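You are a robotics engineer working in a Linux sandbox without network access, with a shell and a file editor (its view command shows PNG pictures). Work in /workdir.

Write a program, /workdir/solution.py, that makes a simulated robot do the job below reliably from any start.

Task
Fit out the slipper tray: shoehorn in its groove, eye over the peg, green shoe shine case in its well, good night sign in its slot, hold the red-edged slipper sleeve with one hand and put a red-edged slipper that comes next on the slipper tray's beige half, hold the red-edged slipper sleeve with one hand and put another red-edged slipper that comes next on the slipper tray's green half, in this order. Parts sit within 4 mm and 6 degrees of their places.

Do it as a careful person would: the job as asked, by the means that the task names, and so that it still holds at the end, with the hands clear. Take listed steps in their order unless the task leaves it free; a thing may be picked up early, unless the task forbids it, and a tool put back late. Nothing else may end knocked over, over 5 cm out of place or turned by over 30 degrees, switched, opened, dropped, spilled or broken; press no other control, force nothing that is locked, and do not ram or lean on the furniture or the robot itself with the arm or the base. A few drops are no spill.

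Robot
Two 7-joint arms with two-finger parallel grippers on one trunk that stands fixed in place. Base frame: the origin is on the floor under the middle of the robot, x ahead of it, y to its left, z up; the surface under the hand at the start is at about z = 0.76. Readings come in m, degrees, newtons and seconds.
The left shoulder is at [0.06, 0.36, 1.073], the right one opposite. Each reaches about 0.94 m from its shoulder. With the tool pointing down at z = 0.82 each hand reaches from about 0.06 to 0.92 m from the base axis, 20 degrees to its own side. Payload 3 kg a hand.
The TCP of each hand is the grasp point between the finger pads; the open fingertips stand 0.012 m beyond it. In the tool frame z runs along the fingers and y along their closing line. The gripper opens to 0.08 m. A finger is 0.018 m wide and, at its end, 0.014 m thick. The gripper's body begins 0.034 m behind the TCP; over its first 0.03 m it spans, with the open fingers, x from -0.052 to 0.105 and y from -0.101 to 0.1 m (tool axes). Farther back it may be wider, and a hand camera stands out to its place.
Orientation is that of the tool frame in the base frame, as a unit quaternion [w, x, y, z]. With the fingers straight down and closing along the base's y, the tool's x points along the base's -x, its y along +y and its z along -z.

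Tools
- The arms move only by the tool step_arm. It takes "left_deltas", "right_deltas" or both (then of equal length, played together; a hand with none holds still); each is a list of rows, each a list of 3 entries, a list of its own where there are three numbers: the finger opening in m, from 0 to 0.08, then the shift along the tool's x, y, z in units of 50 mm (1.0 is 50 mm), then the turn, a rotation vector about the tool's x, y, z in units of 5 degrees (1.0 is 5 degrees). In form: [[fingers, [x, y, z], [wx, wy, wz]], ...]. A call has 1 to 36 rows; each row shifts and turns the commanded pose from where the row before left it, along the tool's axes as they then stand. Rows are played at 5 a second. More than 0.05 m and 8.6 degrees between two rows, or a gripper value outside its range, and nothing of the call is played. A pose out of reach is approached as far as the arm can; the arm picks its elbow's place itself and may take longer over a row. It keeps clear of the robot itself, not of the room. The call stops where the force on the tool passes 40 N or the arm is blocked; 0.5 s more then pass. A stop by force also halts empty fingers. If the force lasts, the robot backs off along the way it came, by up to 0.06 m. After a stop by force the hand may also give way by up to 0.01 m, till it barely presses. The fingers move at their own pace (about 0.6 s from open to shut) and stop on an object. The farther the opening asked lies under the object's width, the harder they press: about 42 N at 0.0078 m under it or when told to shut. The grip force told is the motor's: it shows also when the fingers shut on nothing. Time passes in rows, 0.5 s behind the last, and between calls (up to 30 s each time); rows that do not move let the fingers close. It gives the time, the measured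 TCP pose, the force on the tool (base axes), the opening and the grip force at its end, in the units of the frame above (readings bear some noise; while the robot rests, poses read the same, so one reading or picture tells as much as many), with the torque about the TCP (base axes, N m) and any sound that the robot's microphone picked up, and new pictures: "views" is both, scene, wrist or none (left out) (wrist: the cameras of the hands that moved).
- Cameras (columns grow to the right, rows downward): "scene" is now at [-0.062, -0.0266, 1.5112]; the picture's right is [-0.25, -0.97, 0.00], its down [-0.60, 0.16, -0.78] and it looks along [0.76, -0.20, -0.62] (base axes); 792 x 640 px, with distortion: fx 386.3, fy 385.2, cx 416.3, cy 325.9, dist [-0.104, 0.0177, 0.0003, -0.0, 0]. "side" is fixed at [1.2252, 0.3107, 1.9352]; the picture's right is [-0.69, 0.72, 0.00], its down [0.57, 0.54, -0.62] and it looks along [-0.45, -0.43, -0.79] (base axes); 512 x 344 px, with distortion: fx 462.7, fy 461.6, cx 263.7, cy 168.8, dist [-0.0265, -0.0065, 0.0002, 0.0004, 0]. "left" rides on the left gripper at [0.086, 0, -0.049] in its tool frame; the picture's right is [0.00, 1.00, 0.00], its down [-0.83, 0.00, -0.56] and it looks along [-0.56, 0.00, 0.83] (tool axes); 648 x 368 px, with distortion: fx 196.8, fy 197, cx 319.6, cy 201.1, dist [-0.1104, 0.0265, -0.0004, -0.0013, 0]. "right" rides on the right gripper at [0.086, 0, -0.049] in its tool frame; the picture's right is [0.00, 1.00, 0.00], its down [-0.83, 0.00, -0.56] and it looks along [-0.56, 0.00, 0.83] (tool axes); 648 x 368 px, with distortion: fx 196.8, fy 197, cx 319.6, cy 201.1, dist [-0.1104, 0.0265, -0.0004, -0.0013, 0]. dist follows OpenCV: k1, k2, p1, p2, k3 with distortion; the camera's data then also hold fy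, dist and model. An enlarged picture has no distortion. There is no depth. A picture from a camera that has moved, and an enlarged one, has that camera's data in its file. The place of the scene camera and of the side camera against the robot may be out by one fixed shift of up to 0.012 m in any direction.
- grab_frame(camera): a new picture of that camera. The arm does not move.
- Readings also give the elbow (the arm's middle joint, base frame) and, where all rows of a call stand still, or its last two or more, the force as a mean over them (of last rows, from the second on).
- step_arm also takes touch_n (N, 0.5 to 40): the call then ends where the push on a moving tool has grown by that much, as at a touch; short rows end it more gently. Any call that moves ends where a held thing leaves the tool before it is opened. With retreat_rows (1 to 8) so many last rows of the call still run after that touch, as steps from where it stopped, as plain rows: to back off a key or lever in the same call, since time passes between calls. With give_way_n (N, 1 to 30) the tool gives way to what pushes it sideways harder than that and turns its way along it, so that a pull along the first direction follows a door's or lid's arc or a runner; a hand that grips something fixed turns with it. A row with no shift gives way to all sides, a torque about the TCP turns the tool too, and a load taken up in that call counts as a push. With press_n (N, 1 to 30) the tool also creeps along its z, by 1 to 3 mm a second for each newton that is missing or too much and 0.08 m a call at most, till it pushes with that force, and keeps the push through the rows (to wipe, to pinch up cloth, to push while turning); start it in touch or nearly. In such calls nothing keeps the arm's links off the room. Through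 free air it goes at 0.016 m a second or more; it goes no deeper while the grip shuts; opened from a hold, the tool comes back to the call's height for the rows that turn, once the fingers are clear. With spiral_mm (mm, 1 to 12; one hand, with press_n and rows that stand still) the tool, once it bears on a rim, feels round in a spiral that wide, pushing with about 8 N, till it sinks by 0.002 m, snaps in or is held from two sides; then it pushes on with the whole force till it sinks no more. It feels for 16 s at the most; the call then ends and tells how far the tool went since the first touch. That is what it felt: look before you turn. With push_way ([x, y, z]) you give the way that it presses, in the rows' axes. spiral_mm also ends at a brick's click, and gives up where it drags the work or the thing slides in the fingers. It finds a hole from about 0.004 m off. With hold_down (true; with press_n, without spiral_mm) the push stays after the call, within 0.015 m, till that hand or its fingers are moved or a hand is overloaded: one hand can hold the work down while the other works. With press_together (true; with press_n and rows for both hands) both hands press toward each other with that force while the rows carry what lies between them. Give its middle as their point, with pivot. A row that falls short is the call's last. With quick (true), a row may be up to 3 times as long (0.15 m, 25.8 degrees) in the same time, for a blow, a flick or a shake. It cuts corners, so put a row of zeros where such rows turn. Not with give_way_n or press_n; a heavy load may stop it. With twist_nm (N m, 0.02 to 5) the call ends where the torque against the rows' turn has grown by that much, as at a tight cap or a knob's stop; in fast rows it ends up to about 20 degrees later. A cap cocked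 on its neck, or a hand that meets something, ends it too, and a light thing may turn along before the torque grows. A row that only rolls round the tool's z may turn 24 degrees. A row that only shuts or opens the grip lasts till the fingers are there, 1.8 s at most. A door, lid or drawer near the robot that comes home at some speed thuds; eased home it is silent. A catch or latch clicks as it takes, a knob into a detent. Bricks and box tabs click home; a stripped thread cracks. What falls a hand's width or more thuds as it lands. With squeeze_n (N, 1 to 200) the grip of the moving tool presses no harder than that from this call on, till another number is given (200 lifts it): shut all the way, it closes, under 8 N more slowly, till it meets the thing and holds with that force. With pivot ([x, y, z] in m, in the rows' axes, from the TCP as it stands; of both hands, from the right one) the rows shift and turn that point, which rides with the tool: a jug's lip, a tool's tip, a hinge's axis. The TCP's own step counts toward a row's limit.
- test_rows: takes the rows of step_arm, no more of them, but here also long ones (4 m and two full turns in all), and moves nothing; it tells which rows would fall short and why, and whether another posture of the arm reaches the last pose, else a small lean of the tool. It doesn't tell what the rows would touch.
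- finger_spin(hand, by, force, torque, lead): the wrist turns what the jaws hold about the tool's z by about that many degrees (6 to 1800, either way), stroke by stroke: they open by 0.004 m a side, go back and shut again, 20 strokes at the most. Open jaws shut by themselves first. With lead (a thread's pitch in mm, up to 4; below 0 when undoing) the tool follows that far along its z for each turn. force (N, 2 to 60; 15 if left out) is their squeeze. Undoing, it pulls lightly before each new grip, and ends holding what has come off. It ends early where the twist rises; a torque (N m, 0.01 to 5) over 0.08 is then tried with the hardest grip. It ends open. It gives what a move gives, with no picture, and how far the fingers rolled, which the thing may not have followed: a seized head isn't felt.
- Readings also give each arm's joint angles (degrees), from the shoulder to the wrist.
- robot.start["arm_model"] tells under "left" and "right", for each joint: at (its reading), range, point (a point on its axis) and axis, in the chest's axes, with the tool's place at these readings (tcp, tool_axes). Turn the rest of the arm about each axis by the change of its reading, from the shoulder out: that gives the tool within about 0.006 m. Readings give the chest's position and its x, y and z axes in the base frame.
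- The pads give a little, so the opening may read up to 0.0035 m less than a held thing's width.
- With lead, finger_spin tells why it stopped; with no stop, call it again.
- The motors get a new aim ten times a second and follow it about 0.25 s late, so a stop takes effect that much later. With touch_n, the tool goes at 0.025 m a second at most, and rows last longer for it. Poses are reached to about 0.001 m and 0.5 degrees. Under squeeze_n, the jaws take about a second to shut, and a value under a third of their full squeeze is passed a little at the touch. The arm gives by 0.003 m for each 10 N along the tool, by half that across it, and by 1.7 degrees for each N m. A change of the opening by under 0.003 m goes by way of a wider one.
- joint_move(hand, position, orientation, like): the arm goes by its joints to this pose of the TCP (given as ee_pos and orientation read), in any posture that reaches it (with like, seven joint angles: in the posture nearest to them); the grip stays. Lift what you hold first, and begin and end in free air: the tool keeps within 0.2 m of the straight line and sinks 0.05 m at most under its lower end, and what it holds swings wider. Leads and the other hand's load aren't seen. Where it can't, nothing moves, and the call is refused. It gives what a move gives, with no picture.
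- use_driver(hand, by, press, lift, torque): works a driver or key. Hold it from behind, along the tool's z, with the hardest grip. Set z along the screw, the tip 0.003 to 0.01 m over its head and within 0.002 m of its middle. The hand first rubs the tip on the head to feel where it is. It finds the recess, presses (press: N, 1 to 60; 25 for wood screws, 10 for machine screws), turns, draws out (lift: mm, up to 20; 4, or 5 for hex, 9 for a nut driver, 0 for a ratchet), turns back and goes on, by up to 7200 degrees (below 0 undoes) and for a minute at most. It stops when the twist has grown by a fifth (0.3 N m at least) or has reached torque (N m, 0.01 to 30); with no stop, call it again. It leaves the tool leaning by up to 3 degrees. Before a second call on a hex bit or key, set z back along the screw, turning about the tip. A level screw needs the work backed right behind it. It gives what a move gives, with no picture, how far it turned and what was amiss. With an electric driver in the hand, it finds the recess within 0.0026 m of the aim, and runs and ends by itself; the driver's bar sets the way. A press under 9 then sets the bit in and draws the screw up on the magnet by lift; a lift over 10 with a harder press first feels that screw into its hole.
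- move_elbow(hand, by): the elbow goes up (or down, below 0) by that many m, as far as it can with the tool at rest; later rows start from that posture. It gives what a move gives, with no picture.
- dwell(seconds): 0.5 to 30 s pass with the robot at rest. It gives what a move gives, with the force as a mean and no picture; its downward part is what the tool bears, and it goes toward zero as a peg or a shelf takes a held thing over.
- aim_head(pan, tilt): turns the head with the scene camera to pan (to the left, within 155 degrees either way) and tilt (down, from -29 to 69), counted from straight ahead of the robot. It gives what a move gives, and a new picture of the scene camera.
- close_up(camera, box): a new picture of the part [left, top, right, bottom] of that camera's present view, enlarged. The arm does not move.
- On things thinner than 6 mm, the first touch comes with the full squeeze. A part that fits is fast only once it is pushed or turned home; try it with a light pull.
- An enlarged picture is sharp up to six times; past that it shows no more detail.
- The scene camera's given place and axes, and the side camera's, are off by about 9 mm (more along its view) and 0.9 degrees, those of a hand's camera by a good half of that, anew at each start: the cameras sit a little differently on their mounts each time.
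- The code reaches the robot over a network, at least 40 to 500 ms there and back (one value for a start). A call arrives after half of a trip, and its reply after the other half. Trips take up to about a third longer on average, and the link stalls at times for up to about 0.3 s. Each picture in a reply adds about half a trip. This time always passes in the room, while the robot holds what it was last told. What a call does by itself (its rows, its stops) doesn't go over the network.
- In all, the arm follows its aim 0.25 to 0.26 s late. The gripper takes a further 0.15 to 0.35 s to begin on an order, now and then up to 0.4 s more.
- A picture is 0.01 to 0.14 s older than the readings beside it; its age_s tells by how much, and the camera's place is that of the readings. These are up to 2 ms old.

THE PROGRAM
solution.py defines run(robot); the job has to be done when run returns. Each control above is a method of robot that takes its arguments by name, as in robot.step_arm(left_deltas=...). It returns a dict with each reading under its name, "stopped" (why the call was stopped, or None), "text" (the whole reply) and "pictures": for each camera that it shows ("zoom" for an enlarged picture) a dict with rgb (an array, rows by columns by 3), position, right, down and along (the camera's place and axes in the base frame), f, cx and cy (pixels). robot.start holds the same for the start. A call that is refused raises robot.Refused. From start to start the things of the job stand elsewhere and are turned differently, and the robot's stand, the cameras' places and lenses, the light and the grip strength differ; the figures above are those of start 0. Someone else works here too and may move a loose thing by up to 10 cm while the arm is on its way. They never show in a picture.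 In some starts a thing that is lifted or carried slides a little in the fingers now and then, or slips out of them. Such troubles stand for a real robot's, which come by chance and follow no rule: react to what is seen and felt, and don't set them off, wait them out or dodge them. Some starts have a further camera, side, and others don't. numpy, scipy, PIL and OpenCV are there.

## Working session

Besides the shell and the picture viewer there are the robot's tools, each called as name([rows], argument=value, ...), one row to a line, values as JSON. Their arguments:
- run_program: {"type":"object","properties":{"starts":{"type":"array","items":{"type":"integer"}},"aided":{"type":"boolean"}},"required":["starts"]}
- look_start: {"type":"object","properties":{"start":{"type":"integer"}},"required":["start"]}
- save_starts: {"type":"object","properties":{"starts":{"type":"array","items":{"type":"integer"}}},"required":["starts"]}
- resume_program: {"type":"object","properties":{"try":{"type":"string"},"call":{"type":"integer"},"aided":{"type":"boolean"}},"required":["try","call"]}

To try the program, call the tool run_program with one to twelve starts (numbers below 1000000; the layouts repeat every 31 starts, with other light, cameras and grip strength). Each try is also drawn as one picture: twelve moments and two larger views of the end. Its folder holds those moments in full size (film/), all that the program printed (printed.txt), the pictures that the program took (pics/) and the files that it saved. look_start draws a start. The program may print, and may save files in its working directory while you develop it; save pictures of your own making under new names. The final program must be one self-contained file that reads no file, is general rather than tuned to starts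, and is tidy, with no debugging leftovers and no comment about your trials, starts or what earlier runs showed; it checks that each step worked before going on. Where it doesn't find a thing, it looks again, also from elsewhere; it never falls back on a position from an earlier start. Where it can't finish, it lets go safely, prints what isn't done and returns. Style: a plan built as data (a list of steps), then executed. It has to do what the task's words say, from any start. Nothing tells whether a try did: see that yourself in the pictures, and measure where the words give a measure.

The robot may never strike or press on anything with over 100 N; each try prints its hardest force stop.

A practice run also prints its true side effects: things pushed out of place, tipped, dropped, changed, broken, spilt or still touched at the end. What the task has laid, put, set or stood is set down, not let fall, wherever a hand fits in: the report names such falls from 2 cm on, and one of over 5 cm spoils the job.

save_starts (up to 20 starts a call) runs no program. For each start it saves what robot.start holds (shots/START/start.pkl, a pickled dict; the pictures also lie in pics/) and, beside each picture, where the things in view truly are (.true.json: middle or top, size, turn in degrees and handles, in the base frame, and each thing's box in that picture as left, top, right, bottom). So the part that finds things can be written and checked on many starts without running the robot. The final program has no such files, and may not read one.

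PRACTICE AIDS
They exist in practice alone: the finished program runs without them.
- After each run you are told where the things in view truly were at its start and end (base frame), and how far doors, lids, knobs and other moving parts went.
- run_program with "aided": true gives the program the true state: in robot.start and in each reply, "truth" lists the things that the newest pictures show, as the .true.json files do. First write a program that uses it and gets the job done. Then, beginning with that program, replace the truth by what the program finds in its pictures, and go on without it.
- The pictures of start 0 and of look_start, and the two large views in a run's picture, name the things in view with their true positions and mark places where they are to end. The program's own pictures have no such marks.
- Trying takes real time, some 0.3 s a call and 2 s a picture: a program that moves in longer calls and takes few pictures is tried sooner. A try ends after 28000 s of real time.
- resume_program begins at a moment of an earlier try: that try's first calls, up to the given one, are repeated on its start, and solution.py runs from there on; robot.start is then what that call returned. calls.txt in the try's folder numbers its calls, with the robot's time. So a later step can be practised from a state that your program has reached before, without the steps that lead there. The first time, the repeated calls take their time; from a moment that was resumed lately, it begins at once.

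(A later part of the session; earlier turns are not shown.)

```bash
cd /workdir; mkdir -p tools view; cat > tools/summ.py <<'E'
import json,glob,pickle,sys
for s in range(31):
    st=pickle.load(open(f'shots/{s}/start.pkl','rb'))
    T={}
    for f in glob.glob(f'shots/{s}/pics/*.true.json'):
        for t in json.load(open(f))['things']:
            T[(t['name'],tuple(t.get('centre',t.get('top'))))]=t
    print('==',s,list(st['pictures']),st['left_ee_pos'],st['right_ee_pos'],st['head pan, tilt'],st['chest position'])
    for k in sorted(T):
        t=T[k]
        if 'coaster' in k[0] or 'sponge' in k[0]: print('   ',k[0],k[1]);continue
        print('   ',k[0],k[1],t.get('size',''),t.get('yaw',''),t.get('corners',''),t.get('top_z',''))
E
python3 tools/summ.py | head -220
```

```text
== 0 ['scene', 'right', 'left', 'side'] [0.5639, 0.1439, 1.024] [0.4778, -0.3028, 1.0476] [-14.6, 38.4] [-0.0001, -0.0001, 1.073]
    coaster (0.76, 0.145, 0.763)
    coaster (0.76, 0.27, 0.763)
    good night sign (0.598, -0.147, 0.792) [0.07, 0.005, 0.055] -112.0  
    red-edged slipper (0.59, 0.095, 0.764)   [[0.623, -0.04, 0.763], [0.63, 0.206, 0.765], [0.55, 0.206, 0.765], [0.557, -0.04, 0.763]] 0.77
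    red-edged slipper (0.59, 0.096, 0.773)   [[0.623, -0.039, 0.772], [0.63, 0.207, 0.777], [0.55, 0.207, 0.774], [0.557, -0.039, 0.77]] 0.78
    red-edged slipper sleeve (0.59, 0.074, 0.769)   [[0.663, -0.08, 0.76], [0.663, 0.232, 0.76], [0.517, 0.232, 0.76], [0.517, -0.08, 0.761]] 0.783
    shoe shine case (0.607, -0.334, 0.773) [0.034, 0.06, 0.026] 150.0  
    shoehorn (0.48, -0.258, 0.768) [0.035, 0.152, 0.016] -5.0  
    sign holder (0.598, -0.147, 0.767) [0.084, 0.036, 0.015] -112.0  
    slipper tray's beige half (0.89, -0.324, 0.765) [0.304, 0.131] -90.0  
    slipper tray's green half (0.759, -0.324, 0.765) [0.304, 0.131] -90.0  
    sponge (0.755, -0.02, 0.776)
== 1 ['scene', 'right', 'left', 'side'] [0.6487, 0.1872, 1.0798] [0.5375, -0.3227, 1.084] [4.6, 46.7] [0.0002, 0.0001, 1.073]
    coaster (0.76, 0.245, 0.763)
    coaster (0.76, 0.37, 0.763)
    good night sign (0.594, -0.062, 0.792) [0.07, 0.005, 0.055] -109.0  
    red-edged slipper (0.59, 0.195, 0.764)   [[0.623, 0.06, 0.763], [0.63, 0.306, 0.765], [0.55, 0.306, 0.765], [0.557, 0.06, 0.763]] 0.77
    red-edged slipper (0.59, 0.196, 0.773)   [[0.623, 0.061, 0.772], [0.63, 0.307, 0.777], [0.55, 0.307, 0.774], [0.557, 0.061, 0.77]] 0.78
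    red-edged slipper sleeve (0.59, 0.174, 0.769)   [[0.663, 0.02, 0.76], [0.663, 0.332, 0.76], [0.517, 0.332, 0.76], [0.517, 0.02, 0.761]] 0.783
    shoe shine case (0.633, -0.253, 0.773) [0.034, 0.06, 0.026] 14.0  
    shoehorn (0.496, -0.08, 0.768) [0.035, 0.152, 0.016] -20.0  
    sign holder (0.594, -0.062, 0.767) [0.084, 0.036, 0.015] -109.0  
    slipper tray's beige half (0.89, -0.224, 0.765) [0.304, 0.131] -90.0  
    slipper tray's green half (0.759, -0.224, 0.765) [0.304, 0.131] -90.0  
    sponge (0.755, 0.08, 0.776)
== 2 ['scene', 'right', 'left', 'side'] [0.5452, 0.1144, 1.0099] [0.4639, -0.3368, 1.0425] [-12.2, 52.1] [-0.0, 0.0, 1.0729]
    coaster (0.76, 0.195, 0.763)
    coaster (0.76, 0.32, 0.763)
    good night sign (0.625, -0.091, 0.792) [0.07, 0.005, 0.055] -75.0  
    red-edged slipper (0.59, 0.145, 0.764)   [[0.623, 0.01, 0.763], [0.63, 0.256, 0.765], [0.55, 0.256, 0.765], [0.557, 0.01, 0.763]] 0.77
    red-edged slipper (0.59, 0.146, 0.773)   [[0.623, 0.011, 0.772], [0.63, 0.257, 0.777], [0.55, 0.257, 0.774], [0.557, 0.011, 0.77]] 0.78
    red-edged slipper sleeve (0.59, 0.124, 0.769)   [[0.663, -0.03, 0.76], [0.663, 0.282, 0.76], [0.517, 0.282, 0.76], [0.517, -0.03, 0.761]] 0.783
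    shoe shine case (0.628, -0.274, 0.773) [0.034, 0.06, 0.026] -114.0  
    shoehorn (0.519, -0.161, 0.768) [0.035, 0.152, 0.016] -175.0  
    sign holder (0.625, -0.091, 0.767) [0.084, 0.036, 0.015] -75.0  
    slipper tray's beige half (0.89, -0.274, 0.765) [0.304, 0.131] -90.0  
    slipper tray's green half (0.759, -0.274, 0.765) [0.304, 0.131] -90.0  
    sponge (0.755, 0.03, 0.776)
== 3 ['scene', 'right', 'left', 'side'] [0.5639, 0.1882, 1.0637] [0.6469, -0.2505, 0.9986] [7.6, 48.3] [0.0, -0.0, 1.0729]
    coaster (0.76, 0.295, 0.763)
    coaster (0.76, 0.42, 0.763)
    good night sign (0.625, 0.014, 0.792) [0.07, 0.005, 0.055] -78.0  
    grey-edged slipper (0.774, -0.531, 0.764)   [[0.819, -0.639, 0.765], [0.799, -0.394, 0.763], [0.733, -0.397, 0.763], [0.739, -0.643, 0.765]] 0.77
    grey-edged slipper (0.776, -0.53, 0.776)   [[0.822, -0.64, 0.779], [0.802, -0.394, 0.773], [0.736, -0.398, 0.771], [0.742, -0.644, 0.776]] 0.783
    red-edged slipper (0.59, 0.245, 0.764)   [[0.623, 0.11, 0.763], [0.63, 0.356, 0.765], [0.55, 0.356, 0.765], [0.557, 0.11, 0.763]] 0.77
    red-edged slipper (0.59, 0.246, 0.773)   [[0.623, 0.111, 0.772], [0.63, 0.357, 0.777], [0.55, 0.357, 0.774], [0.557, 0.111, 0.77]] 0.78
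    red-edged slipper sleeve (0.59, 0.224, 0.769)   [[0.663, 0.07, 0.76], [0.663, 0.382, 0.76], [0.517, 0.382, 0.76], [0.517, 0.07, 0.761]] 0.783
    shoe shine case (0.489, -0.005, 0.773) [0.034, 0.06, 0.026] 44.0  
    shoehorn (0.506, -0.134, 0.768) [0.035, 0.152, 0.016] 156.0  
    sign holder (0.625, 0.014, 0.767) [0.084, 0.036, 0.015] -78.0  
    slipper sleeve (0.774, -0.509, 0.769)   [[0.855, -0.664, 0.761], [0.839, -0.352, 0.76], [0.693, -0.359, 0.76], [0.71, -0.671, 0.761]] 0.784
    slipper tray (0.834, -0.15, 0.775) [0.36, 0.288, 0.03] -90.0  
    slipper tray's beige half (0.89, -0.174, 0.765) [0.304, 0.131] -90.0  
    slipper tray's green half (0.759, -0.174, 0.765) [0.304, 0.131] -90.0  
    sponge (0.755, 0.13, 0.776)
== 4 ['scene', 'right', 'left', 'side'] [0.6002, 0.2948, 1.0173] [0.5033, -0.2428, 1.0392] [2.6, 45.2] [0.0, -0.0, 1.0729]
    coaster (0.76, 0.295, 0.763)
    coaster (0.76, 0.42, 0.763)
    good night sign (0.591, 0.003, 0.792) [0.07, 0.005, 0.055] -80.0  
    red-edged slipper (0.59, 0.245, 0.764)   [[0.623, 0.11, 0.763], [0.63, 0.356, 0.765], [0.55, 0.356, 0.765], [0.557, 0.11, 0.763]] 0.77
    red-edged slipper (0.59, 0.246, 0.773)   [[0.623, 0.111, 0.772], [0.63, 0.357, 0.777], [0.55, 0.357, 0.774], [0.557, 0.111, 0.77]] 0.78
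    red-edged slipper sleeve (0.59, 0.224, 0.769)   [[0.663, 0.07, 0.76], [0.663, 0.382, 0.76], [0.517, 0.382, 0.76], [0.517, 0.07, 0.761]] 0.783
    shoe shine case (0.639, -0.148, 0.773) [0.034, 0.06, 0.026] 13.0  
    shoehorn (0.496, -0.015, 0.768) [0.035, 0.152, 0.016] 158.0  
    sign holder (0.591, 0.003, 0.767) [0.084, 0.036, 0.015] -80.0  
    slipper tray (0.834, -0.15, 0.775) [0.36, 0.288, 0.03] -90.0  
    slipper tray's beige half (0.89, -0.174, 0.765) [0.304, 0.131] -90.0  
    slipper tray's green half (0.759, -0.174, 0.765) [0.304, 0.131] -90.0  
    sponge (0.755, 0.13, 0.776)
== 5 ['scene', 'right', 'left', 'side'] [0.6477, 0.2606, 1.0553] [0.527, -0.1983, 1.0515] [3.1, 44.7] [-0.0002, -0.0001, 1.0729]
    coaster (0.76, 0.295, 0.763)
    coaster (0.76, 0.42, 0.763)
    good night sign (0.648, 0.0, 0.792) [0.07, 0.005, 0.055] -88.0  
    red-edged slipper (0.59, 0.245, 0.764)   [[0.623, 0.11, 0.763], [0.63, 0.356, 0.765], [0.55, 0.356, 0.765], [0.557, 0.11, 0.763]] 0.77
    red-edged slipper (0.59, 0.246, 0.773)   [[0.623, 0.111, 0.772], [0.63, 0.357, 0.777], [0.55, 0.357, 0.774], [0.557, 0.111, 0.77]] 0.78
    red-edged slipper sleeve (0.59, 0.224, 0.769)   [[0.663, 0.07, 0.76], [0.663, 0.382, 0.76], [0.517, 0.382, 0.76], [0.517, 0.07, 0.761]] 0.783
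    shoe shine case (0.536, 0.024, 0.773) [0.034, 0.06, 0.026] 4.0  
    shoehorn (0.469, 0.039, 0.768) [0.035, 0.152, 0.016] 1.0  
    sign holder (0.648, 0.0, 0.767) [0.084, 0.036, 0.015] -88.0  
    slipper tray (0.834, -0.15, 0.775) [0.36, 0.288, 0.03] -90.0  
    slipper tray's beige half (0.89, -0.174, 0.765) [0.304, 0.131] -90.0  
    slipper tray's green half (0.759, -0.174, 0.765) [0.304, 0.131] -90.0  
    sponge (0.755, 0.13, 0.776)
    wooden tray (0.99, 0.265, 0.791) [0.42, 0.28, 0.062] -90.0  
== 6 ['scene', 'right', 'left', 'side'] [0.5085, 0.2461, 1.0665] [0.51, -0.2338, 1.0284] [-4.0, 35.2] [0.0002, 0.0001, 1.0731]
    coaster (0.76, 0.295, 0.763)
    coaster (0.76, 0.42, 0.763)
    good night sign (0.655, -0.009, 0.792) [0.07, 0.005, 0.055] -90.0  
    red-edged slipper (0.59, 0.245, 0.764)   [[0.623, 0.11, 0.763], [0.63, 0.356, 0.765], [0.55, 0.356, 0.765], [0.557, 0.11, 0.763]] 0.77
    red-edged slipper (0.59, 0.246, 0.773)   [[0.623, 0.111, 0.772], [0.63, 0.357, 0.777], [0.55, 0.357, 0.774], [0.557, 0.111, 0.77]] 0.78
    red-edged slipper sleeve (0.59, 0.224, 0.769)   [[0.663, 0.07, 0.76], [0.663, 0.382, 0.76], [0.517, 0.382, 0.76], [0.517, 0.07, 0.761]] 0.783
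    shoe shine case (0.626, -0.118, 0.773) [0.034, 0.06, 0.026] -101.0  
    shoehorn (0.528, -0.052, 0.768) [0.035, 0.152, 0.016] -12.0  
    sign holder (0.655, -0.009, 0.767) [0.084, 0.036, 0.015] -90.0  
    slipper tray (0.834, -0.15, 0.775) [0.36, 0.288, 0.03] -90.0  
    slipper tray's beige half (0.89, -0.174, 0.765) [0.304, 0.131] -90.0  
    slipper tray's green half (0.759, -0.174, 0.765) [0.304, 0.131] -90.0  
    sponge (0.755, 0.13, 0.776)
== 7 ['scene', 'right', 'left', 'side'] [0.5055, 0.2348, 1.0813] [0.6031, -0.2758, 1.0318] [7.9, 49.1] [-0.0001, 0.0001, 1.0729]
    coaster (0.76, 0.295, 0.763)
    coaster (0.76, 0.42, 0.763)
    good night sign (0.635, 0.021, 0.792) [0.07, 0.005, 0.055] -87.0  
    grey-edged slipper (0.774, -0.531, 0.764)   [[0.819, -0.639, 0.765], [0.799, -0.394, 0.763], [0.733, -0.397, 0.763], [0.739, -0.643, 0.765]] 0.77
    grey-edged slipper (0.776, -0.53, 0.776)   [[0.822, -0.64, 0.779], [0.802, -0.394, 0.773], [0.736, -0.398, 0.771], [0.742, -0.644, 0.776]] 0.783
    red-edged slipper (0.59, 0.245, 0.764)   [[0.623, 0.11, 0.763], [0.63, 0.356, 0.765], [0.55, 0.356, 0.765], [0.557, 0.11, 0.763]] 0.77
    red-edged slipper (0.59, 0.246, 0.773)   [[0.623, 0.111, 0.772], [0.63, 0.357, 0.777], [0.55, 0.357, 0.774], [0.557, 0.111, 0.77]] 0.78
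    red-edged slipper sleeve (0.59, 0.224, 0.769)   [[0.663, 0.07, 0.76], [0.663, 0.382, 0.76], [0.517, 0.382, 0.76], [0.517, 0.07, 0.761]] 0.783
    shoe shine case (0.625, -0.093, 0.773) [0.034, 0.06, 0.026] 157.0  
    shoehorn (0.522, -0.074, 0.768) [0.035, 0.152, 0.016] -7.0  
    sign holder (0.635, 0.021, 0.767) [0.084, 0.036, 0.015] -87.0  
    slipper sleeve (0.774, -0.509, 0.769)   [[0.855, -0.664, 0.761], [0.839, -0.352, 0.76], [0.693, -0.359, 0.76], [0.71, -0.671, 0.761]] 0.784
    slipper tray (0.834, -0.15, 0.775) [0.36, 0.288, 0.03] -90.0  
    slipper tray's beige half (0.89, -0.174, 0.765) [0.304, 0.131] -90.0  
    slipper tray's green half (0.759, -0.174, 0.765) [0.304, 0.131] -90.0  
    sponge (0.755, 0.13, 0.776)
== 8 ['scene', 'right', 'left', 'side'] [0.6837, 0.1416, 1.0325] [0.4756, -0.3284, 1.0738] [-0.8, 44.2] [-0.0001, -0.0002, 1.0731]
    coaster (0.76, 0.195, 0.763)
    coaster (0.76, 0.32, 0.763)
    good night sign (0.618, -0.133, 0.792) [0.07, 0.005, 0.055] -100.0  
    red-edged slipper (0.59, 0.145, 0.764)   [[0.623, 0.01, 0.763], [0.63, 0.256, 0.765], [0.55, 0.256, 0.765], [0.557, 0.01, 0.763]] 0.77
    red-edged slipper (0.59, 0.146, 0.773)   [[0.623, 0.011, 0.772], [0.63, 0.257, 0.777], [0.55, 0.257, 0.774], [0.557, 0.011, 0.77]] 0.78
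    red-edged slipper sleeve (0.59, 0.124, 0.769)   [[0.663, -0.03, 0.76], [0.663, 0.282, 0.76], [0.517, 0.282, 0.76], [0.517, -0.03, 0.761]] 0.783
    shoe shine case (0.615, -0.268, 0.773) [0.034, 0.06, 0.026] -137.0  
    shoehorn (0.526, -0.123, 0.768) [0.035, 0.152, 0.016] -179.0  
    sign holder (0.618, -0.133, 0.767) [0.084, 0.036, 0.015] -100.0  
    slipper tray's beige half (0.89, -0.274, 0.765) [0.304, 0.131] -90.0  
    slipper tray's green half (0.759, -0.274, 0.765) [0.304, 0.131] -90.0  
    sponge (0.755, 0.03, 0.776)
    wooden tray (0.99, 0.165, 0.791) [0.42, 0.28, 0.062] -90.0  
== 9 ['scene', 'right', 'left', 'side'] [0.5227, 0.0965, 1.0496] [0.5176, -0.4062, 1.008] [-14.7, 40.8] [0.0001, -0.0001, 1.0732]
    coaster (0.76, 0.145, 0.763)
    coaster (0.76, 0.27, 0.763)
    good night sign (0.617, -0.157, 0.792) [0.07, 0.005, 0.055] -64.0  
    grey-edged slipper (0.776, -0.68, 0.776)   [[0.822, -0.79, 0.779], [0.802, -0.544, 0.773], [0.736, -0.548, 0.771], [0.742, -0.794, 0.776]] 0.783
    red-edged slipper (0.59, 0.095, 0.764)   [[0.623, -0.04, 0.763], [0.63, 0.206, 0.765], [0.55, 0.206, 0.765], [0.557, -0.04, 0.763]] 0.77
    red-edged slipper (0.59, 0.096, 0.773)   [[0.623, -0.039, 0.772], [0.63, 0.207, 0.777], [0.55, 0.207, 0.774], [0.557, -0.039, 0.77]] 0.78
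    red-edged slipper sleeve (0.59, 0.074, 0.769)   [[0.663, -0.08, 0.76], [0.663, 0.232, 0.76], [0.517, 0.232, 0.76], [0.517, -0.08, 0.761]] 0.783
    shoe shine case (0.618, -0.265, 0.773) [0.034, 0.06, 0.026] 64.0  
    shoehorn (0.51, -0.294, 0.768) [0.035, 0.152, 0.016] 33.0  
    sign holder (0.617, -0.157, 0.767) [0.084, 0.036, 0.015] -64.0  
    slipper sleeve (0.774, -0.659, 0.769)   [[0.855, -0.814, 0.761], [0.839, -0.502, 0.76], [0.693, -0.509, 0.76], [0.71, -0.821, 0.761]] 0.784
    slipper tray (0.834, -0.3, 0.775) [0.36, 0.288, 0.03] -90.0  
    slipper tray's beige half (0.89, -0.324, 0.765) [0.304, 0.131] -90.0  
    slipper tray's green half (0.759, -0.324, 0.765) [0.304, 0.131] -90.0  
    sponge (0.755, -0.02, 0.776)
== 10 ['scene', 'right', 'left', 'side'] [0.5853, 0.1362, 1.0886] [0.5968, -0.3155, 1.0716] [-6.6, 44.9] [0.0001, 0.0001, 1.073]
    coaster (0.76, 0.195, 0.763)
    coaster (0.76, 0.32, 0.763)
    good night sign (0.595, -0.111, 0.792) [0.07, 0.005, 0.055] -66.0  
    red-edged slipper (0.59, 0.145, 0.764)   [[0.623, 0.01, 0.763], [0.63, 0.256, 0.765], [0.55, 0.256, 0.765], [0.557, 0.01, 0.763]] 0.77
    red-edged slipper (0.59, 0.146, 0.773)   [[0.623, 0.011, 0.772], [0.63, 0.257, 0.777], [0.55, 0.257, 0.774], [0.557, 0.011, 0.77]] 0.78
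    red-edged slipper sleeve (0.59, 0.124, 0.769)   [[0.663, -0.03, 0.76], [0.663, 0.282, 0.76], [0.517, 0.282, 0.76], [0.517, -0.03, 0.761]] 0.783
    shoe shine case (0.568, -0.212, 0.773) [0.034, 0.06, 0.026] 145.0  
    shoehorn (0.479, -0.107, 0.768) [0.035, 0.152, 0.016] 0.0  
    sign holder (0.595, -0.111, 0.767) [0.084, 0.036, 0.015] -66.0  
    slipper tray (0.834, -0.25, 0.775) [0.36, 0.288, 0.03] -90.0  
    slipper tray's beige half (0.89, -0.274, 0.765) [0.304, 0.131] -90.0  
    slipper tray's green half (0.759, -0.274, 0.765) [0.304, 0.131] -90.0  
    sponge (0.755, 0.03, 0.776)
== 11 ['scene', 'right', 'left', 'side'] [0.4091, 0.035, 1.0487] [0.4226, -0.3707, 1.1043] [-1.3, 45.3] [-0.0001, -0.0, 1.0731]
    good night sign (0.617, -0.168, 0.792) [0.07, 0.005, 0.055] -62.0  
    red-edged slipper (0.59, 0.095, 0.764)   [[0.623, -0.04, 0.763], [0.63, 0.206, 0.765], [0.55, 0.206, 0.765], [0.557, -0.04, 0.763]] 0.77
    red-edged slipper (0.59, 0.096, 0.773)   [[0.623, -0.039, 0.772], [0.63, 0.207, 0.777], [0.55, 0.207, 0.774], [0.557, -0.039, 0.77]] 0.78
    red-edged slipper sleeve (0.59, 0.074, 0.769)   [[0.663, -0.08, 0.76], [0.663, 0.232, 0.76], [0.517, 0.232, 0.76], [0.517, -0.08, 0.761]] 0.783
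    shoe shine case (0.515, -0.257, 0.773) [0.034, 0.06, 0.026] 81.0  
    shoehorn (0.58, -0.35, 0.768) [0.035, 0.152, 0.016] -81.0  
    sign holder (0.617, -0.168, 0.767) [0.084, 0.036, 0.015] -62.0  
    slipper tray's beige half (0.89, -0.324, 0.765) [0.304, 0.131] -90.0  
    slipper tray's green half (0.759, -0.324, 0.765) [0.304, 0.131] -90.0  
    sponge (0.755, -0.02, 0.776)
== 12 ['scene', 'right', 'left', 'side'] [0.5164, 0.1412, 0.9964] [0.4669, -0.3188, 1.0141] [-0.4, 46.2] [-0.0001, 0.0001, 1.0731]
    coaster (0.76, 0.145, 0.763)
    coaster (0.76, 0.27, 0.763)
    good night sign (0.643, -0.226, 0.792) [0.07, 0.005, 0.055] -94.0  
    red-edged slipper (0.59, 0.095, 0.764)   [[0.623, -0.04, 0.763], [0.63, 0.206, 0.765], [0.55, 0.206, 0.765], [0.557, -0.04, 0.763]] 0.77
    red-edged slipper (0.59, 0.096, 0.773)   [[0.623, -0.039, 0.772], [0.63, 0.207, 0.777], [0.55, 0.207, 0.774], [0.557, -0.039, 0.77]] 0.78
    red-edged slipper sleeve (0.59, 0.074, 0.769)   [[0.663, -0.08, 0.76], [0.663, 0.232, 0.76], [0.517, 0.232, 0.76], [0.517, -0.08, 0.761]] 0.783
    shoe shine case (0.541, -0.265, 0.773) [0.034, 0.06, 0.026] 130.0  
    shoehorn (0.517, -0.141, 0.768) [0.035, 0.152, 0.016] 75.0  
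    sign holder (0.643, -0.226, 0.767) [0.084, 0.036, 0.015] -94.0  
    slipper tray (0.834, -0.3, 0.775) [0.36, 0.288, 0.03] -90.0  
    slipper tray's beige half (0.89, -0.324, 0.765) [0.304, 0.131] -90.0  
    slipper tray's green half (0.759, -0.324, 0.765) [0.304, 0.131] -90.0  
    sponge (0.755, -0.02, 0.776)
== 13 ['scene', 'right', 'left', 'side'] [0.407, 0.0537, 1.0593] [0.4839, -0.3838, 1.0571] [-2.8, 44.3] [-0.0001, 0.0001, 1.0731]
    good night sign (0.632, -0.166, 0.792) [0.07, 0.005, 0.055] -97.0  
    red-edged slipper (0.59, 0.095, 0.764)   [[0.623, -0.04, 0.763], [0.63, 0.206, 0.765], [0.55, 0.206, 0.765], [0.557, -0.04, 0.763]] 0.77
    red-edged slipper (0.59, 0.096, 0.773)   [[0.623, -0.039, 0.772], [0.63, 0.207, 0.777], [0.55, 0.207, 0.774], [0.557, -0.039, 0.77]] 0.78
    red-edged slipper sleeve (0.59, 0.074, 0.769)   [[0.663, -0.08, 0.76], [0.663, 0.232, 0.76], [0.517, 0.232, 0.76], [0.517, -0.08, 0.761]] 0.783
    shoe shine case (0.63, -0.301, 0.773) [0.034, 0.06, 0.026] -82.0  
    shoehorn (0.538, -0.203, 0.768) [0.035, 0.152, 0.016] -165.0  
    sign holder (0.632, -0.166, 0.767) [0.084, 0.036, 0.015] -97.0  
    slipper tray's beige half (0.89, -0.324, 0.765) [0.304, 0.131] -90.0  
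    slipper tray's green half (0.759, -0.324, 0.765) [0.304, 0.131] -90.0  
== 14 ['scene', 'right', 'left', 'side'] [0.6292, 0.2648, 1.0649] [0.554, -0.2871, 1.0135] [2.7, 45.2] [-0.0, -0.0002, 1.0731]
    coaster (0.76, 0.295, 0.763)
    coaster (0.76, 0.42, 0.763)
    good night sign (0.614, -0.085, 0.792) [0.07, 0.005, 0.055] -103.0  
    grey-edged slipper (0.774, -0.53, 0.764)   [[0.819, -0.639, 0.765], [0.799, -0.393, 0.763], [0.734, -0.397, 0.763], [0.74, -0.643, 0.765]] 0.77
    grey-edged slipper (0.776, -0.53, 0.776)   [[0.822, -0.639, 0.779], [0.802, -0.394, 0.773], [0.736, -0.398, 0.771], [0.742, -0.644, 0.776]] 0.783
    red-edged slipper (0.59, 0.245, 0.764)   [[0.623, 0.11, 0.763], [0.63, 0.356, 0.765], [0.55, 0.356, 0.765], [0.557, 0.11, 0.763]] 0.77
    red-edged slipper (0.59, 0.246, 0.773)   [[0.623, 0.111, 0.772], [0.63, 0.357, 0.777], [0.55, 0.357, 0.774], [0.557, 0.111, 0.77]] 0.78
    red-edged slipper sleeve (0.59, 0.224, 0.769)   [[0.663, 0.07, 0.76], [0.663, 0.382, 0.76], [0.517, 0.382, 0.76], [0.517, 0.07, 0.761]] 0.783
    shoe shine case (0.546, -0.014, 0.773) [0.034, 0.06, 0.026] 5.0  
    shoehorn (0.488, -0.075, 0.768) [0.035, 0.152, 0.016] 0.0  
    sign holder (0.614, -0.085, 0.767) [0.084, 0.036, 0.015] -103.0  
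    slipper sleeve (0.774, -0.509, 0.769)   [[0.856, -0.663, 0.761], [0.839, -0.351, 0.76], [0.693, -0.359, 0.76], [0.71, -0.671, 0.761]] 0.784
    slipper tray (0.834, -0.15, 0.775) [0.36, 0.288, 0.03] -90.0  
    slipper tray's beige half (0.89, -0.174, 0.765) [0.304, 0.131] -90.0  
    slipper tray's green half (0.759, -0.174, 0.765) [0.304, 0.131] -90.0  
    sponge (0.755, 0.13, 0.776)
== 15 ['scene', 'right', 'left', 'side'] [0.6061, 0.2641, 1.028] [0.6161, -0.2327, 1.0466] [7.2, 47.1] [-0.0001, 0.0002, 1.073]
    coaster (0.76, 0.295, 0.763)
    coaster (0.76, 0.42, 0.763)
    good night sign (0.619, -0.033, 0.792) [0.07, 0.005, 0.055] -70.0  
    grey-edged slipper (0.774, -0.531, 0.764)   [[0.819, -0.639, 0.765], [0.799, -0.394, 0.763], [0.733, -0.397, 0.763], [0.739, -0.643, 0.765]] 0.77
    grey-edged slipper (0.776, -0.53, 0.776)   [[0.822, -0.64, 0.779], [0.802, -0.394, 0.773], [0.736, -0.398, 0.771], [0.742, -0.644, 0.776]] 0.783
    red-edged slipper (0.59, 0.245, 0.764)   [[0.623, 0.11, 0.763], [0.63, 0.356, 0.765], [0.55, 0.356, 0.765], [0.557, 0.11, 0.763]] 0.77
    red-edged slipper (0.59, 0.246, 0.773)   [[0.623, 0.111, 0.772], [0.63, 0.357, 0.777], [0.55, 0.357, 0.774], [0.557, 0.111, 0.77]] 0.78Traceback (most recent call last):
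  File "/workdir/tools/summ.py", line 12, in <module>
    print('   ',k[0],k[1],t.get('size',''),t.get('yaw',''),t.get('corners',''),t.get('top_z',''))
    ~~~~~^^^^^^^^^^^^^^^^^^^^^^^^^^^^^^^^^^^^^^^^^^^^^^^^^^^^^^^^^^^^^^^^^^^^^^^^^^^^^^^^^^^^^^^^
BrokenPipeError: [Errno 32] Broken pipe
```

```bash
cd /workdir; cat > tools/mont.py <<'E'
import sys,cv2,numpy as np
def mont(files,out,cols,scale=1.0,crop=None):
    ims=[]
    for f in files:
        im=cv2.imread(f) if isinstance(f,str) else f
        if crop: im=im[crop[1]:crop[3],crop[0]:crop[2]]
        im=cv2.resize(im,None,fx=scale,fy=scale,interpolation=cv2.INTER_CUBIC if scale>1 else cv2.INTER_AREA)
        if isinstance(f,str): cv2.putText(im,f[-32:],(3,12),0,0.4,(0,255,255),1)
        ims.append(im)
    h=max(i.shape[0] for i in ims);w=max(i.shape[1] for i in ims)
    rows=(len(ims)+cols-1)//cols
    M=np.zeros((rows*h,cols*w,3),np.uint8)
    for k,i in enumerate(ims): M[k//cols*h:k//cols*h+i.shape[0],k%cols*w:k%cols*w+i.shape[1]]=i
    cv2.imwrite(out,M)
if __name__=='__main__':
    mont(sys.argv[4:],sys.argv[1],int(sys.argv[2]),float(sys.argv[3]))
E
python3 tools/mont.py view/a.png 3 0.8 shots/{1,2,3,4,5,6}/pics/000_scene.png
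```

```text
(no output)
```

View /workdir/view/a.png

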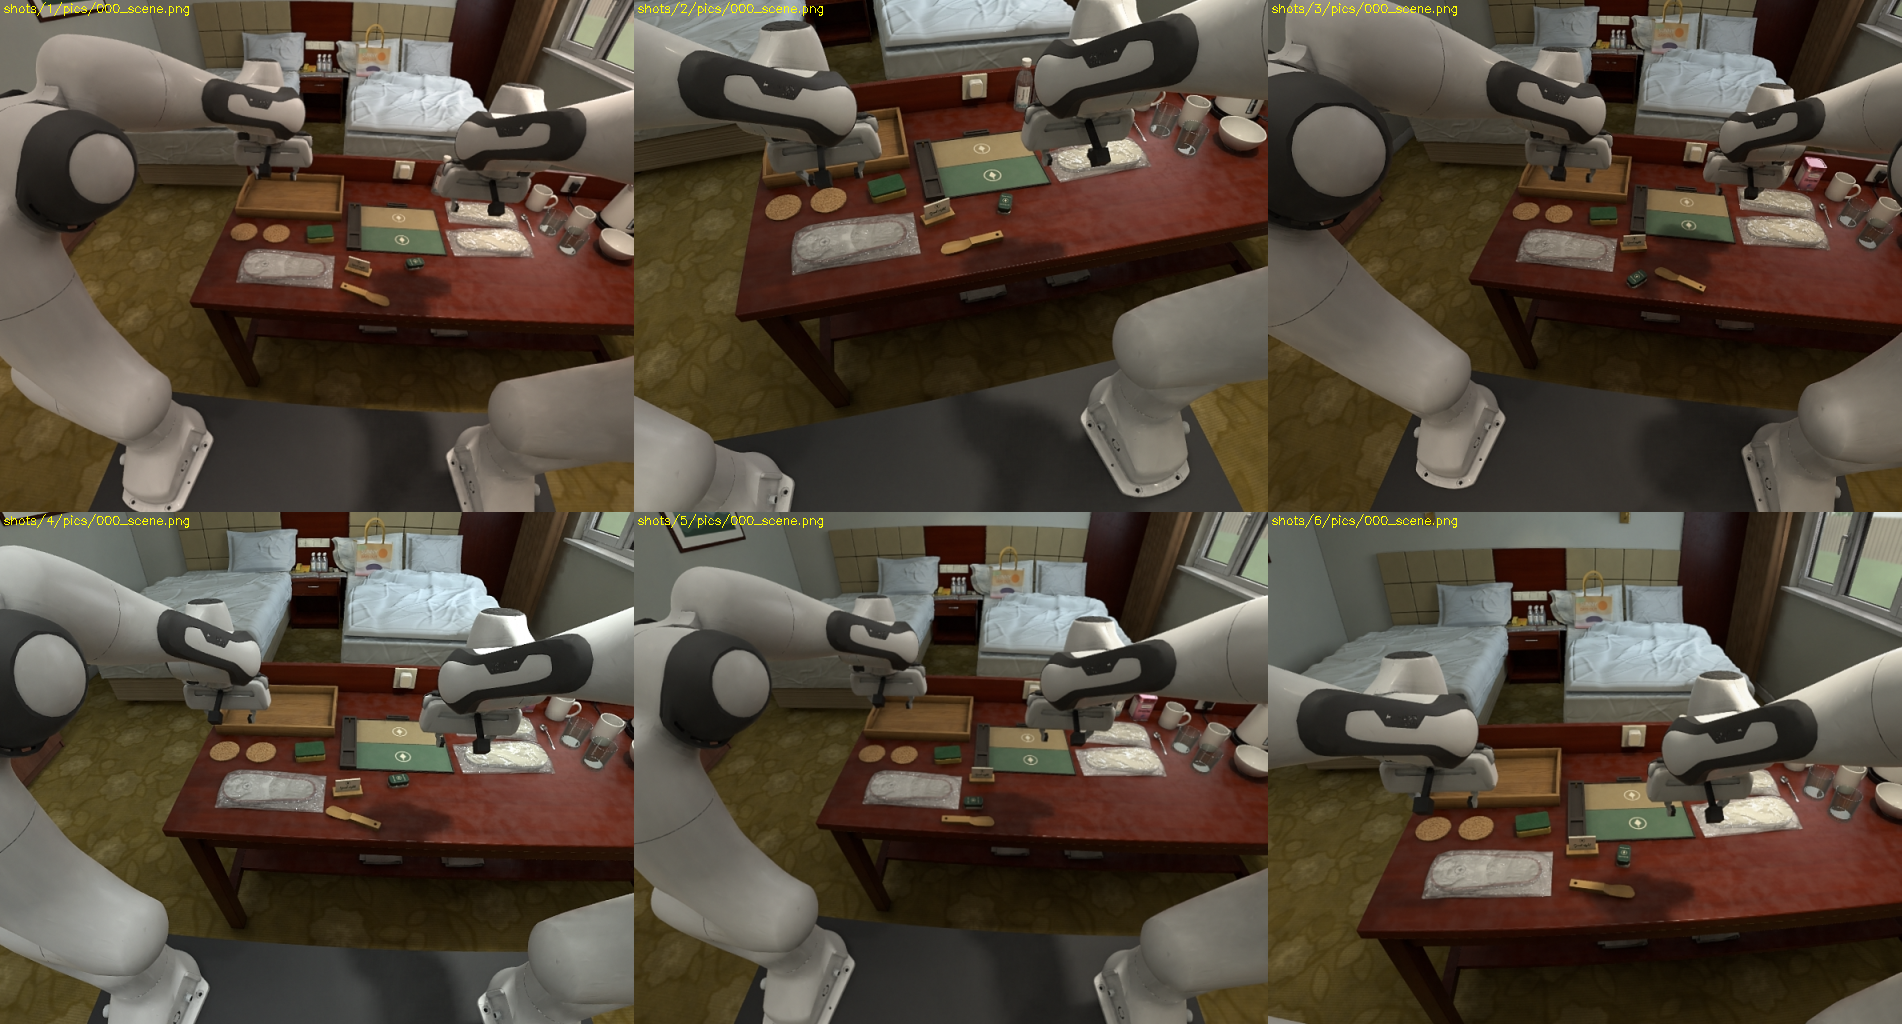

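```bash
cd /workdir; cat > tools/summ.py <<'E'
import json,glob,pickle,sys
for s in range(31):
    st=pickle.load(open(f'shots/{s}/start.pkl','rb'))
    T={}
    for f in glob.glob(f'shots/{s}/pics/*.true.json'):
        for t in json.load(open(f))['things']:
            T[t['name']]=t
    g=lambda n:(T[n].get('centre',T[n].get('top'))[:2],T[n].get('yaw')) if n in T else None
    print(s,len(st['pictures']),'horn',g('shoehorn'),'case',g('shoe shine case'),'sign',g('good night sign'),'slv',g('red-edged slipper sleeve')[0],'green',g("slipper tray's green half"),'beige',g("slipper tray's beige half")[0])
E
python3 tools/summ.py; cat shots/*/pics/*.true.json | grep -o '"name": "[^"]*"' | sort | uniq -c
```

```text
0 4 horn ([0.48, -0.258], -5.0) case ([0.607, -0.334], 150.0) sign ([0.598, -0.147], -112.0) slv [0.59, 0.074] green ([0.759, -0.324], -90.0) beige [0.89, -0.324]
1 4 horn ([0.496, -0.08], -20.0) case ([0.633, -0.253], 14.0) sign ([0.594, -0.062], -109.0) slv [0.59, 0.174] green ([0.759, -0.224], -90.0) beige [0.89, -0.224]
2 4 horn ([0.519, -0.161], -175.0) case ([0.628, -0.274], -114.0) sign ([0.625, -0.091], -75.0) slv [0.59, 0.124] green ([0.759, -0.274], -90.0) beige [0.89, -0.274]
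3 4 horn ([0.506, -0.134], 156.0) case ([0.489, -0.005], 44.0) sign ([0.625, 0.014], -78.0) slv [0.59, 0.224] green ([0.759, -0.174], -90.0) beige [0.89, -0.174]
4 4 horn ([0.496, -0.015], 158.0) case ([0.639, -0.148], 13.0) sign ([0.591, 0.003], -80.0) slv [0.59, 0.224] green ([0.759, -0.174], -90.0) beige [0.89, -0.174]
5 4 horn ([0.469, 0.039], 1.0) case ([0.536, 0.024], 4.0) sign ([0.648, 0.0], -88.0) slv [0.59, 0.224] green ([0.759, -0.174], -90.0) beige [0.89, -0.174]
6 4 horn ([0.528, -0.052], -12.0) case ([0.626, -0.118], -101.0) sign ([0.655, -0.009], -90.0) slv [0.59, 0.224] green ([0.759, -0.174], -90.0) beige [0.89, -0.174]
7 4 horn ([0.522, -0.074], -7.0) case ([0.625, -0.093], 157.0) sign ([0.635, 0.021], -87.0) slv [0.59, 0.224] green ([0.759, -0.174], -90.0) beige [0.89, -0.174]
8 4 horn ([0.526, -0.123], -179.0) case ([0.615, -0.268], -137.0) sign ([0.618, -0.133], -100.0) slv [0.59, 0.124] green ([0.759, -0.274], -90.0) beige [0.89, -0.274]
9 4 horn ([0.51, -0.294], 33.0) case ([0.618, -0.265], 64.0) sign ([0.617, -0.157], -64.0) slv [0.59, 0.074] green ([0.759, -0.324], -90.0) beige [0.89, -0.324]
10 4 horn ([0.479, -0.107], 0.0) case ([0.568, -0.212], 145.0) sign ([0.595, -0.111], -66.0) slv [0.59, 0.124] green ([0.759, -0.274], -90.0) beige [0.89, -0.274]
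11 4 horn ([0.58, -0.35], -81.0) case ([0.515, -0.257], 81.0) sign ([0.617, -0.168], -62.0) slv [0.59, 0.074] green ([0.759, -0.324], -90.0) beige [0.89, -0.324]
12 4 horn ([0.517, -0.141], 75.0) case ([0.541, -0.265], 130.0) sign ([0.643, -0.226], -94.0) slv [0.59, 0.074] green ([0.759, -0.324], -90.0) beige [0.89, -0.324]
13 4 horn ([0.538, -0.203], -165.0) case ([0.63, -0.301], -82.0) sign ([0.632, -0.166], -97.0) slv [0.59, 0.074] green ([0.759, -0.324], -90.0) beige [0.89, -0.324]
14 4 horn ([0.488, -0.075], 0.0) case ([0.546, -0.014], 5.0) sign ([0.614, -0.085], -103.0) slv [0.59, 0.224] green ([0.759, -0.174], -90.0) beige [0.89, -0.174]
15 4 horn ([0.516, -0.056], 3.0) case ([0.629, -0.224], -7.0) sign ([0.619, -0.033], -70.0) slv [0.59, 0.224] green ([0.759, -0.174], -90.0) beige [0.89, -0.174]
16 4 horn ([0.525, -0.149], -58.0) case ([0.64, -0.145], -4.0) sign ([0.647, 0.009], -103.0) slv [0.59, 0.224] green ([0.759, -0.174], -90.0) beige [0.89, -0.174]
17 4 horn ([0.52, -0.058], -62.0) case ([0.609, -0.176], 45.0) sign ([0.639, -0.078], -100.0) slv [0.59, 0.174] green ([0.759, -0.224], -90.0) beige [0.89, -0.224]
18 4 horn ([0.556, -0.119], -171.0) case ([0.601, -0.33], 72.0) sign ([0.638, -0.186], -106.0) slv [0.59, 0.124] green ([0.759, -0.274], -90.0) beige [0.89, -0.274]
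19 4 horn ([0.472, -0.092], 4.0) case ([0.621, -0.246], 51.0) sign ([0.596, -0.052], -99.0) slv [0.59, 0.224] green ([0.759, -0.174], -90.0) beige [0.89, -0.174]
20 4 horn ([0.504, -0.028], 14.0) case ([0.618, -0.12], 103.0) sign ([0.611, 0.011], -92.0) slv [0.59, 0.224] green ([0.759, -0.174], -90.0) beige [0.89, -0.174]
21 4 horn ([0.501, -0.11], 145.0) case ([0.634, -0.23], 163.0) sign ([0.628, -0.13], -75.0) slv [0.59, 0.124] green ([0.759, -0.274], -90.0) beige [0.89, -0.274]
22 4 horn ([0.483, -0.05], -9.0) case ([0.589, -0.156], 58.0) sign ([0.623, -0.01], -68.0) slv [0.59, 0.224] green ([0.759, -0.174], -90.0) beige [0.89, -0.174]
23 4 horn ([0.516, -0.181], -79.0) case ([0.605, -0.266], 46.0) sign ([0.65, -0.171], -96.0) slv [0.59, 0.074] green ([0.759, -0.324], -90.0) beige [0.89, -0.324]
24 4 horn ([0.504, -0.121], 21.0) case ([0.54, -0.329], -57.0) sign ([0.611, -0.098], -68.0) slv [0.59, 0.124] green ([0.759, -0.274], -90.0) beige [0.89, -0.274]
25 4 horn ([0.526, -0.197], -106.0) case ([0.604, -0.296], -156.0) sign ([0.651, -0.169], -93.0) slv [0.59, 0.074] green ([0.759, -0.324], -90.0) beige [0.89, -0.324]
26 4 horn ([0.491, -0.076], -16.0) case ([0.61, -0.191], -141.0) sign ([0.633, -0.054], -85.0) slv [0.59, 0.174] green ([0.759, -0.224], -90.0) beige [0.89, -0.224]
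27 4 horn ([0.52, -0.138], 14.0) case ([0.632, -0.227], -83.0) sign ([0.634, -0.082], -70.0) slv [0.59, 0.174] green ([0.759, -0.224], -90.0) beige [0.89, -0.224]
28 4 horn ([0.522, -0.013], -167.0) case ([0.615, -0.215], 138.0) sign ([0.65, -0.008], -92.0) slv [0.59, 0.224] green ([0.759, -0.174], -90.0) beige [0.89, -0.174]
29 4 horn ([0.511, -0.148], -8.0) case ([0.607, -0.174], -29.0) sign ([0.598, -0.03], -82.0) slv [0.59, 0.224] green ([0.759, -0.174], -90.0) beige [0.89, -0.174]
30 4 horn ([0.52, -0.052], 132.0) case ([0.563, -0.216], -17.0) sign ([0.636, -0.086], -91.0) slv [0.59, 0.174] green ([0.759, -0.224], -90.0) beige [0.89, -0.224]
    228 "name": "coaster"
    124 "name": "good night sign"
     68 "name": "grey-edged slipper"
    124 "name": "red-edged slipper sleeve"
    248 "name": "red-edged slipper"
    124 "name": "shoe shine case"
    124 "name": "shoehorn"
    124 "name": "sign holder"
     48 "name": "slipper sleeve"
     80 "name": "slipper tray"
    124 "name": "slipper tray's beige half"
    124 "name": "slipper tray's green half"
    120 "name": "sponge"
     16 "name": "wooden tray"
```

look_start(start=4)

```text
clock: 0.0
left_ee_pos: [0.6002, 0.2948, 1.0173]
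left_orientation: [0.0, 0.0, 1.0, 0.0]
left_wrist_force: [0.5, 0.4, -0.2]
left_torque: [0.0, 0.0, 0.0]
left_grip_width: 0.0799
left_grip_force: 0.0
left_joint angles: [5.3, 2.8, 1.5, 123.5, -0.1, 53.7, 6.9]
left_elbow: [0.1555, 0.3486, 1.3862]
right_ee_pos: [0.5033, -0.2428, 1.0392]
right_orientation: [0.0, 0.0, 1.0, 0.0]
right_wrist_force: [0.8, 0.6, 0.4]
right_torque: [0.02, -0.01, 0.01]
right_grip_width: 0.0799
right_grip_force: 0.0
right_joint angles: [7.6, -13.1, 7.0, 138.1, 1.9, 54.9, 13.3]
right_elbow: [0.0642, -0.3512, 1.3987]
chest position: [0.0, -0.0, 1.0729]
chest axes: [[1.0, -0.0002, 0.0], [0.0002, 1.0, 0.0], [0.0, 0.0, 1.0]]
head pan, tilt: [2.6, 45.2]
pictures: runs/003_start4/pics/000_scene.png, runs/003_start4/pics/000_right.png, runs/003_start4/pics/000_left.png, runs/003_start4/pics/000_side.png
```

```bash
cd /workdir; cat > lib0.py <<'E'
import numpy as np, cv2, pickle, json
from scipy.spatial.transform import Rotation as Rot
def qR(q): return Rot.from_quat([q[1],q[2],q[3],q[0]]).as_matrix()
def Rq(R):
    q=Rot.from_matrix(R).as_quat(); return [float(q[3]),float(q[0]),float(q[1]),float(q[2])]
def Rz(a): return Rot.from_euler('z',a,degrees=True).as_matrix()
def Rx(a): return Rot.from_euler('x',a,degrees=True).as_matrix()
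def Ry(a): return Rot.from_euler('y',a,degrees=True).as_matrix()
DOWN=np.diag([-1.,1.,-1.])
class Bot:
    def __init__(s,robot):
        s.r=robot; s.st=robot.start; s.grip={h:min(0.08,s.st[h+'_grip_width']) for h in('left','right')}; s.n=0
    def pose(s,h): return np.array(s.st[h+'_ee_pos']),qR(s.st[h+'_orientation'])
    def upd(s,res):
        if 'left_ee_pos' in res: s.st=res
        return res
    def rows(s,h,way,step=0.04,ang=7.):
        p,R=s.pose(h); out=[]
        for (p1,R1) in way:
            p1=np.array(p1,float); rv=Rot.from_matrix(R.T@R1).as_rotvec()
            n=max(1,int(np.ceil(max(np.linalg.norm(p1-p)/step,np.degrees(np.linalg.norm(rv))/ang))))
            for i in range(n):
                Ri=R@Rot.from_rotvec(rv*i/n).as_matrix()
                out.append([s.grip[h],(Ri.T@(p1-p)/n/0.05).tolist(),(np.degrees(rv)/n/5).tolist()])
            p,R=p1,R1
        return out
    def go(s,h,p,R,step=0.04,ang=7.,**k):
        return s.play({h:s.rows(h,[(p,R)],step,ang)},**k)
    def go2(s,L,Rr,**k):
        return s.play({'left':s.rows('left',L),'right':s.rows('right',Rr)},**k)
    def play(s,rows,**k):
        n=max(len(r) for r in rows.values())
        for h in rows: rows[h]=rows[h]+[[s.grip[h],[0,0,0],[0,0,0]]]*(n-len(rows[h]))
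        for i in range(0,n,36):
            res=s.upd(s.r.step_arm(**{h+'_deltas':r[i:i+36] for h,r in rows.items()},**k))
            if res['stopped']: print('STOP',res['stopped']); break
        return res
    def fingers(s,h,w,n=1,**k):
        s.grip[h]=w
        return s.play({h:[[w,[0,0,0],[0,0,0]]]*n},**k)
    def show(s,h,tag=''):
        p,R=s.pose(h); print(tag,h,'t',s.st['clock'],np.round(p,4),np.round(Rot.from_matrix(R@DOWN.T).as_euler('xyz',degrees=True),1),'F',s.st[h+'_wrist_force'],'T',s.st[h+'_torque'],'w',s.st[h+'_grip_width'],s.st[h+'_grip_force'],'q',s.st[h+'_joint angles'])
    def look_from(s,h,target,dist,R):
        along=R@np.array([-0.5627,0,0.8266])
        return np.array(target)-along*dist-R@np.array([0.086,0,-0.049])
def truth(res):
    return res.get('truth')
E
cat > exp1.py <<'E'
def run(robot):
    b=Bot(robot)
    print(robot.start.keys())
    print(robot.start.get('truth'))
    ty=-0.15
    b.go2([((0.5,0.45,1.1),DOWN)],[((0.45,-0.45,1.1),DOWN)])
    b.show('left');b.show('right')
    r=robot.aim_head(pan=0,tilt=45); print(r['text'])
    r=robot.close_up(camera='scene',box=[400,230,600,380]); print(r['text'], {k:(v if k!='rgb' else v.shape) for k,v in r['pictures']['zoom'].items()})
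    print(r.get('truth'))
    R=Ry(34)@DOWN
    # tray views
    for tgt,d,RR in [((0.80,-0.15,0.765),0.25,Ry(15)@DOWN),((0.80,-0.0,0.765),0.2,Ry(15)@DOWN),((0.90,-0.02,0.765),0.2,DOWN),((0.95,-0.15,0.765),0.2,DOWN),((0.61,-0.07,0.765),0.22,R),((0.5,-0.015,0.765),0.2,R)]:
        p=b.look_from('right',tgt,d,RR)
        b.go('right',p,RR); print(p); b.show('right')
        r=robot.grab_frame(camera='right')
        r=robot.close_up(camera='right',box=[200,110,440,290]); print({k:(v if k!='rgb' else v.shape) for k,v in r['pictures']['zoom'].items()})
    print(r.get('truth'))
    b.go('right',(0.45,-0.45,1.1),DOWN)
    for tgt,d,RR in [((0.59,0.22,0.765),0.22,R),((0.59,0.10,0.765),0.19,Rz(90)@DOWN)]:
        p=b.look_from('left',tgt,d,RR)
        b.go('left',p,RR); print(p); b.show('left')
        r=robot.grab_frame(camera='left')
        r=robot.close_up(camera='left',box=[160,90,480,310])
E
cat lib0.py exp1.py > solution.py; python3 -c "
exec(open('lib0.py').read())
print(Ry(34)@DOWN@np.array([-0.5627,0,0.8266]))"
```

```text
[ 0.00427059  0.         -0.9999403 ]
```

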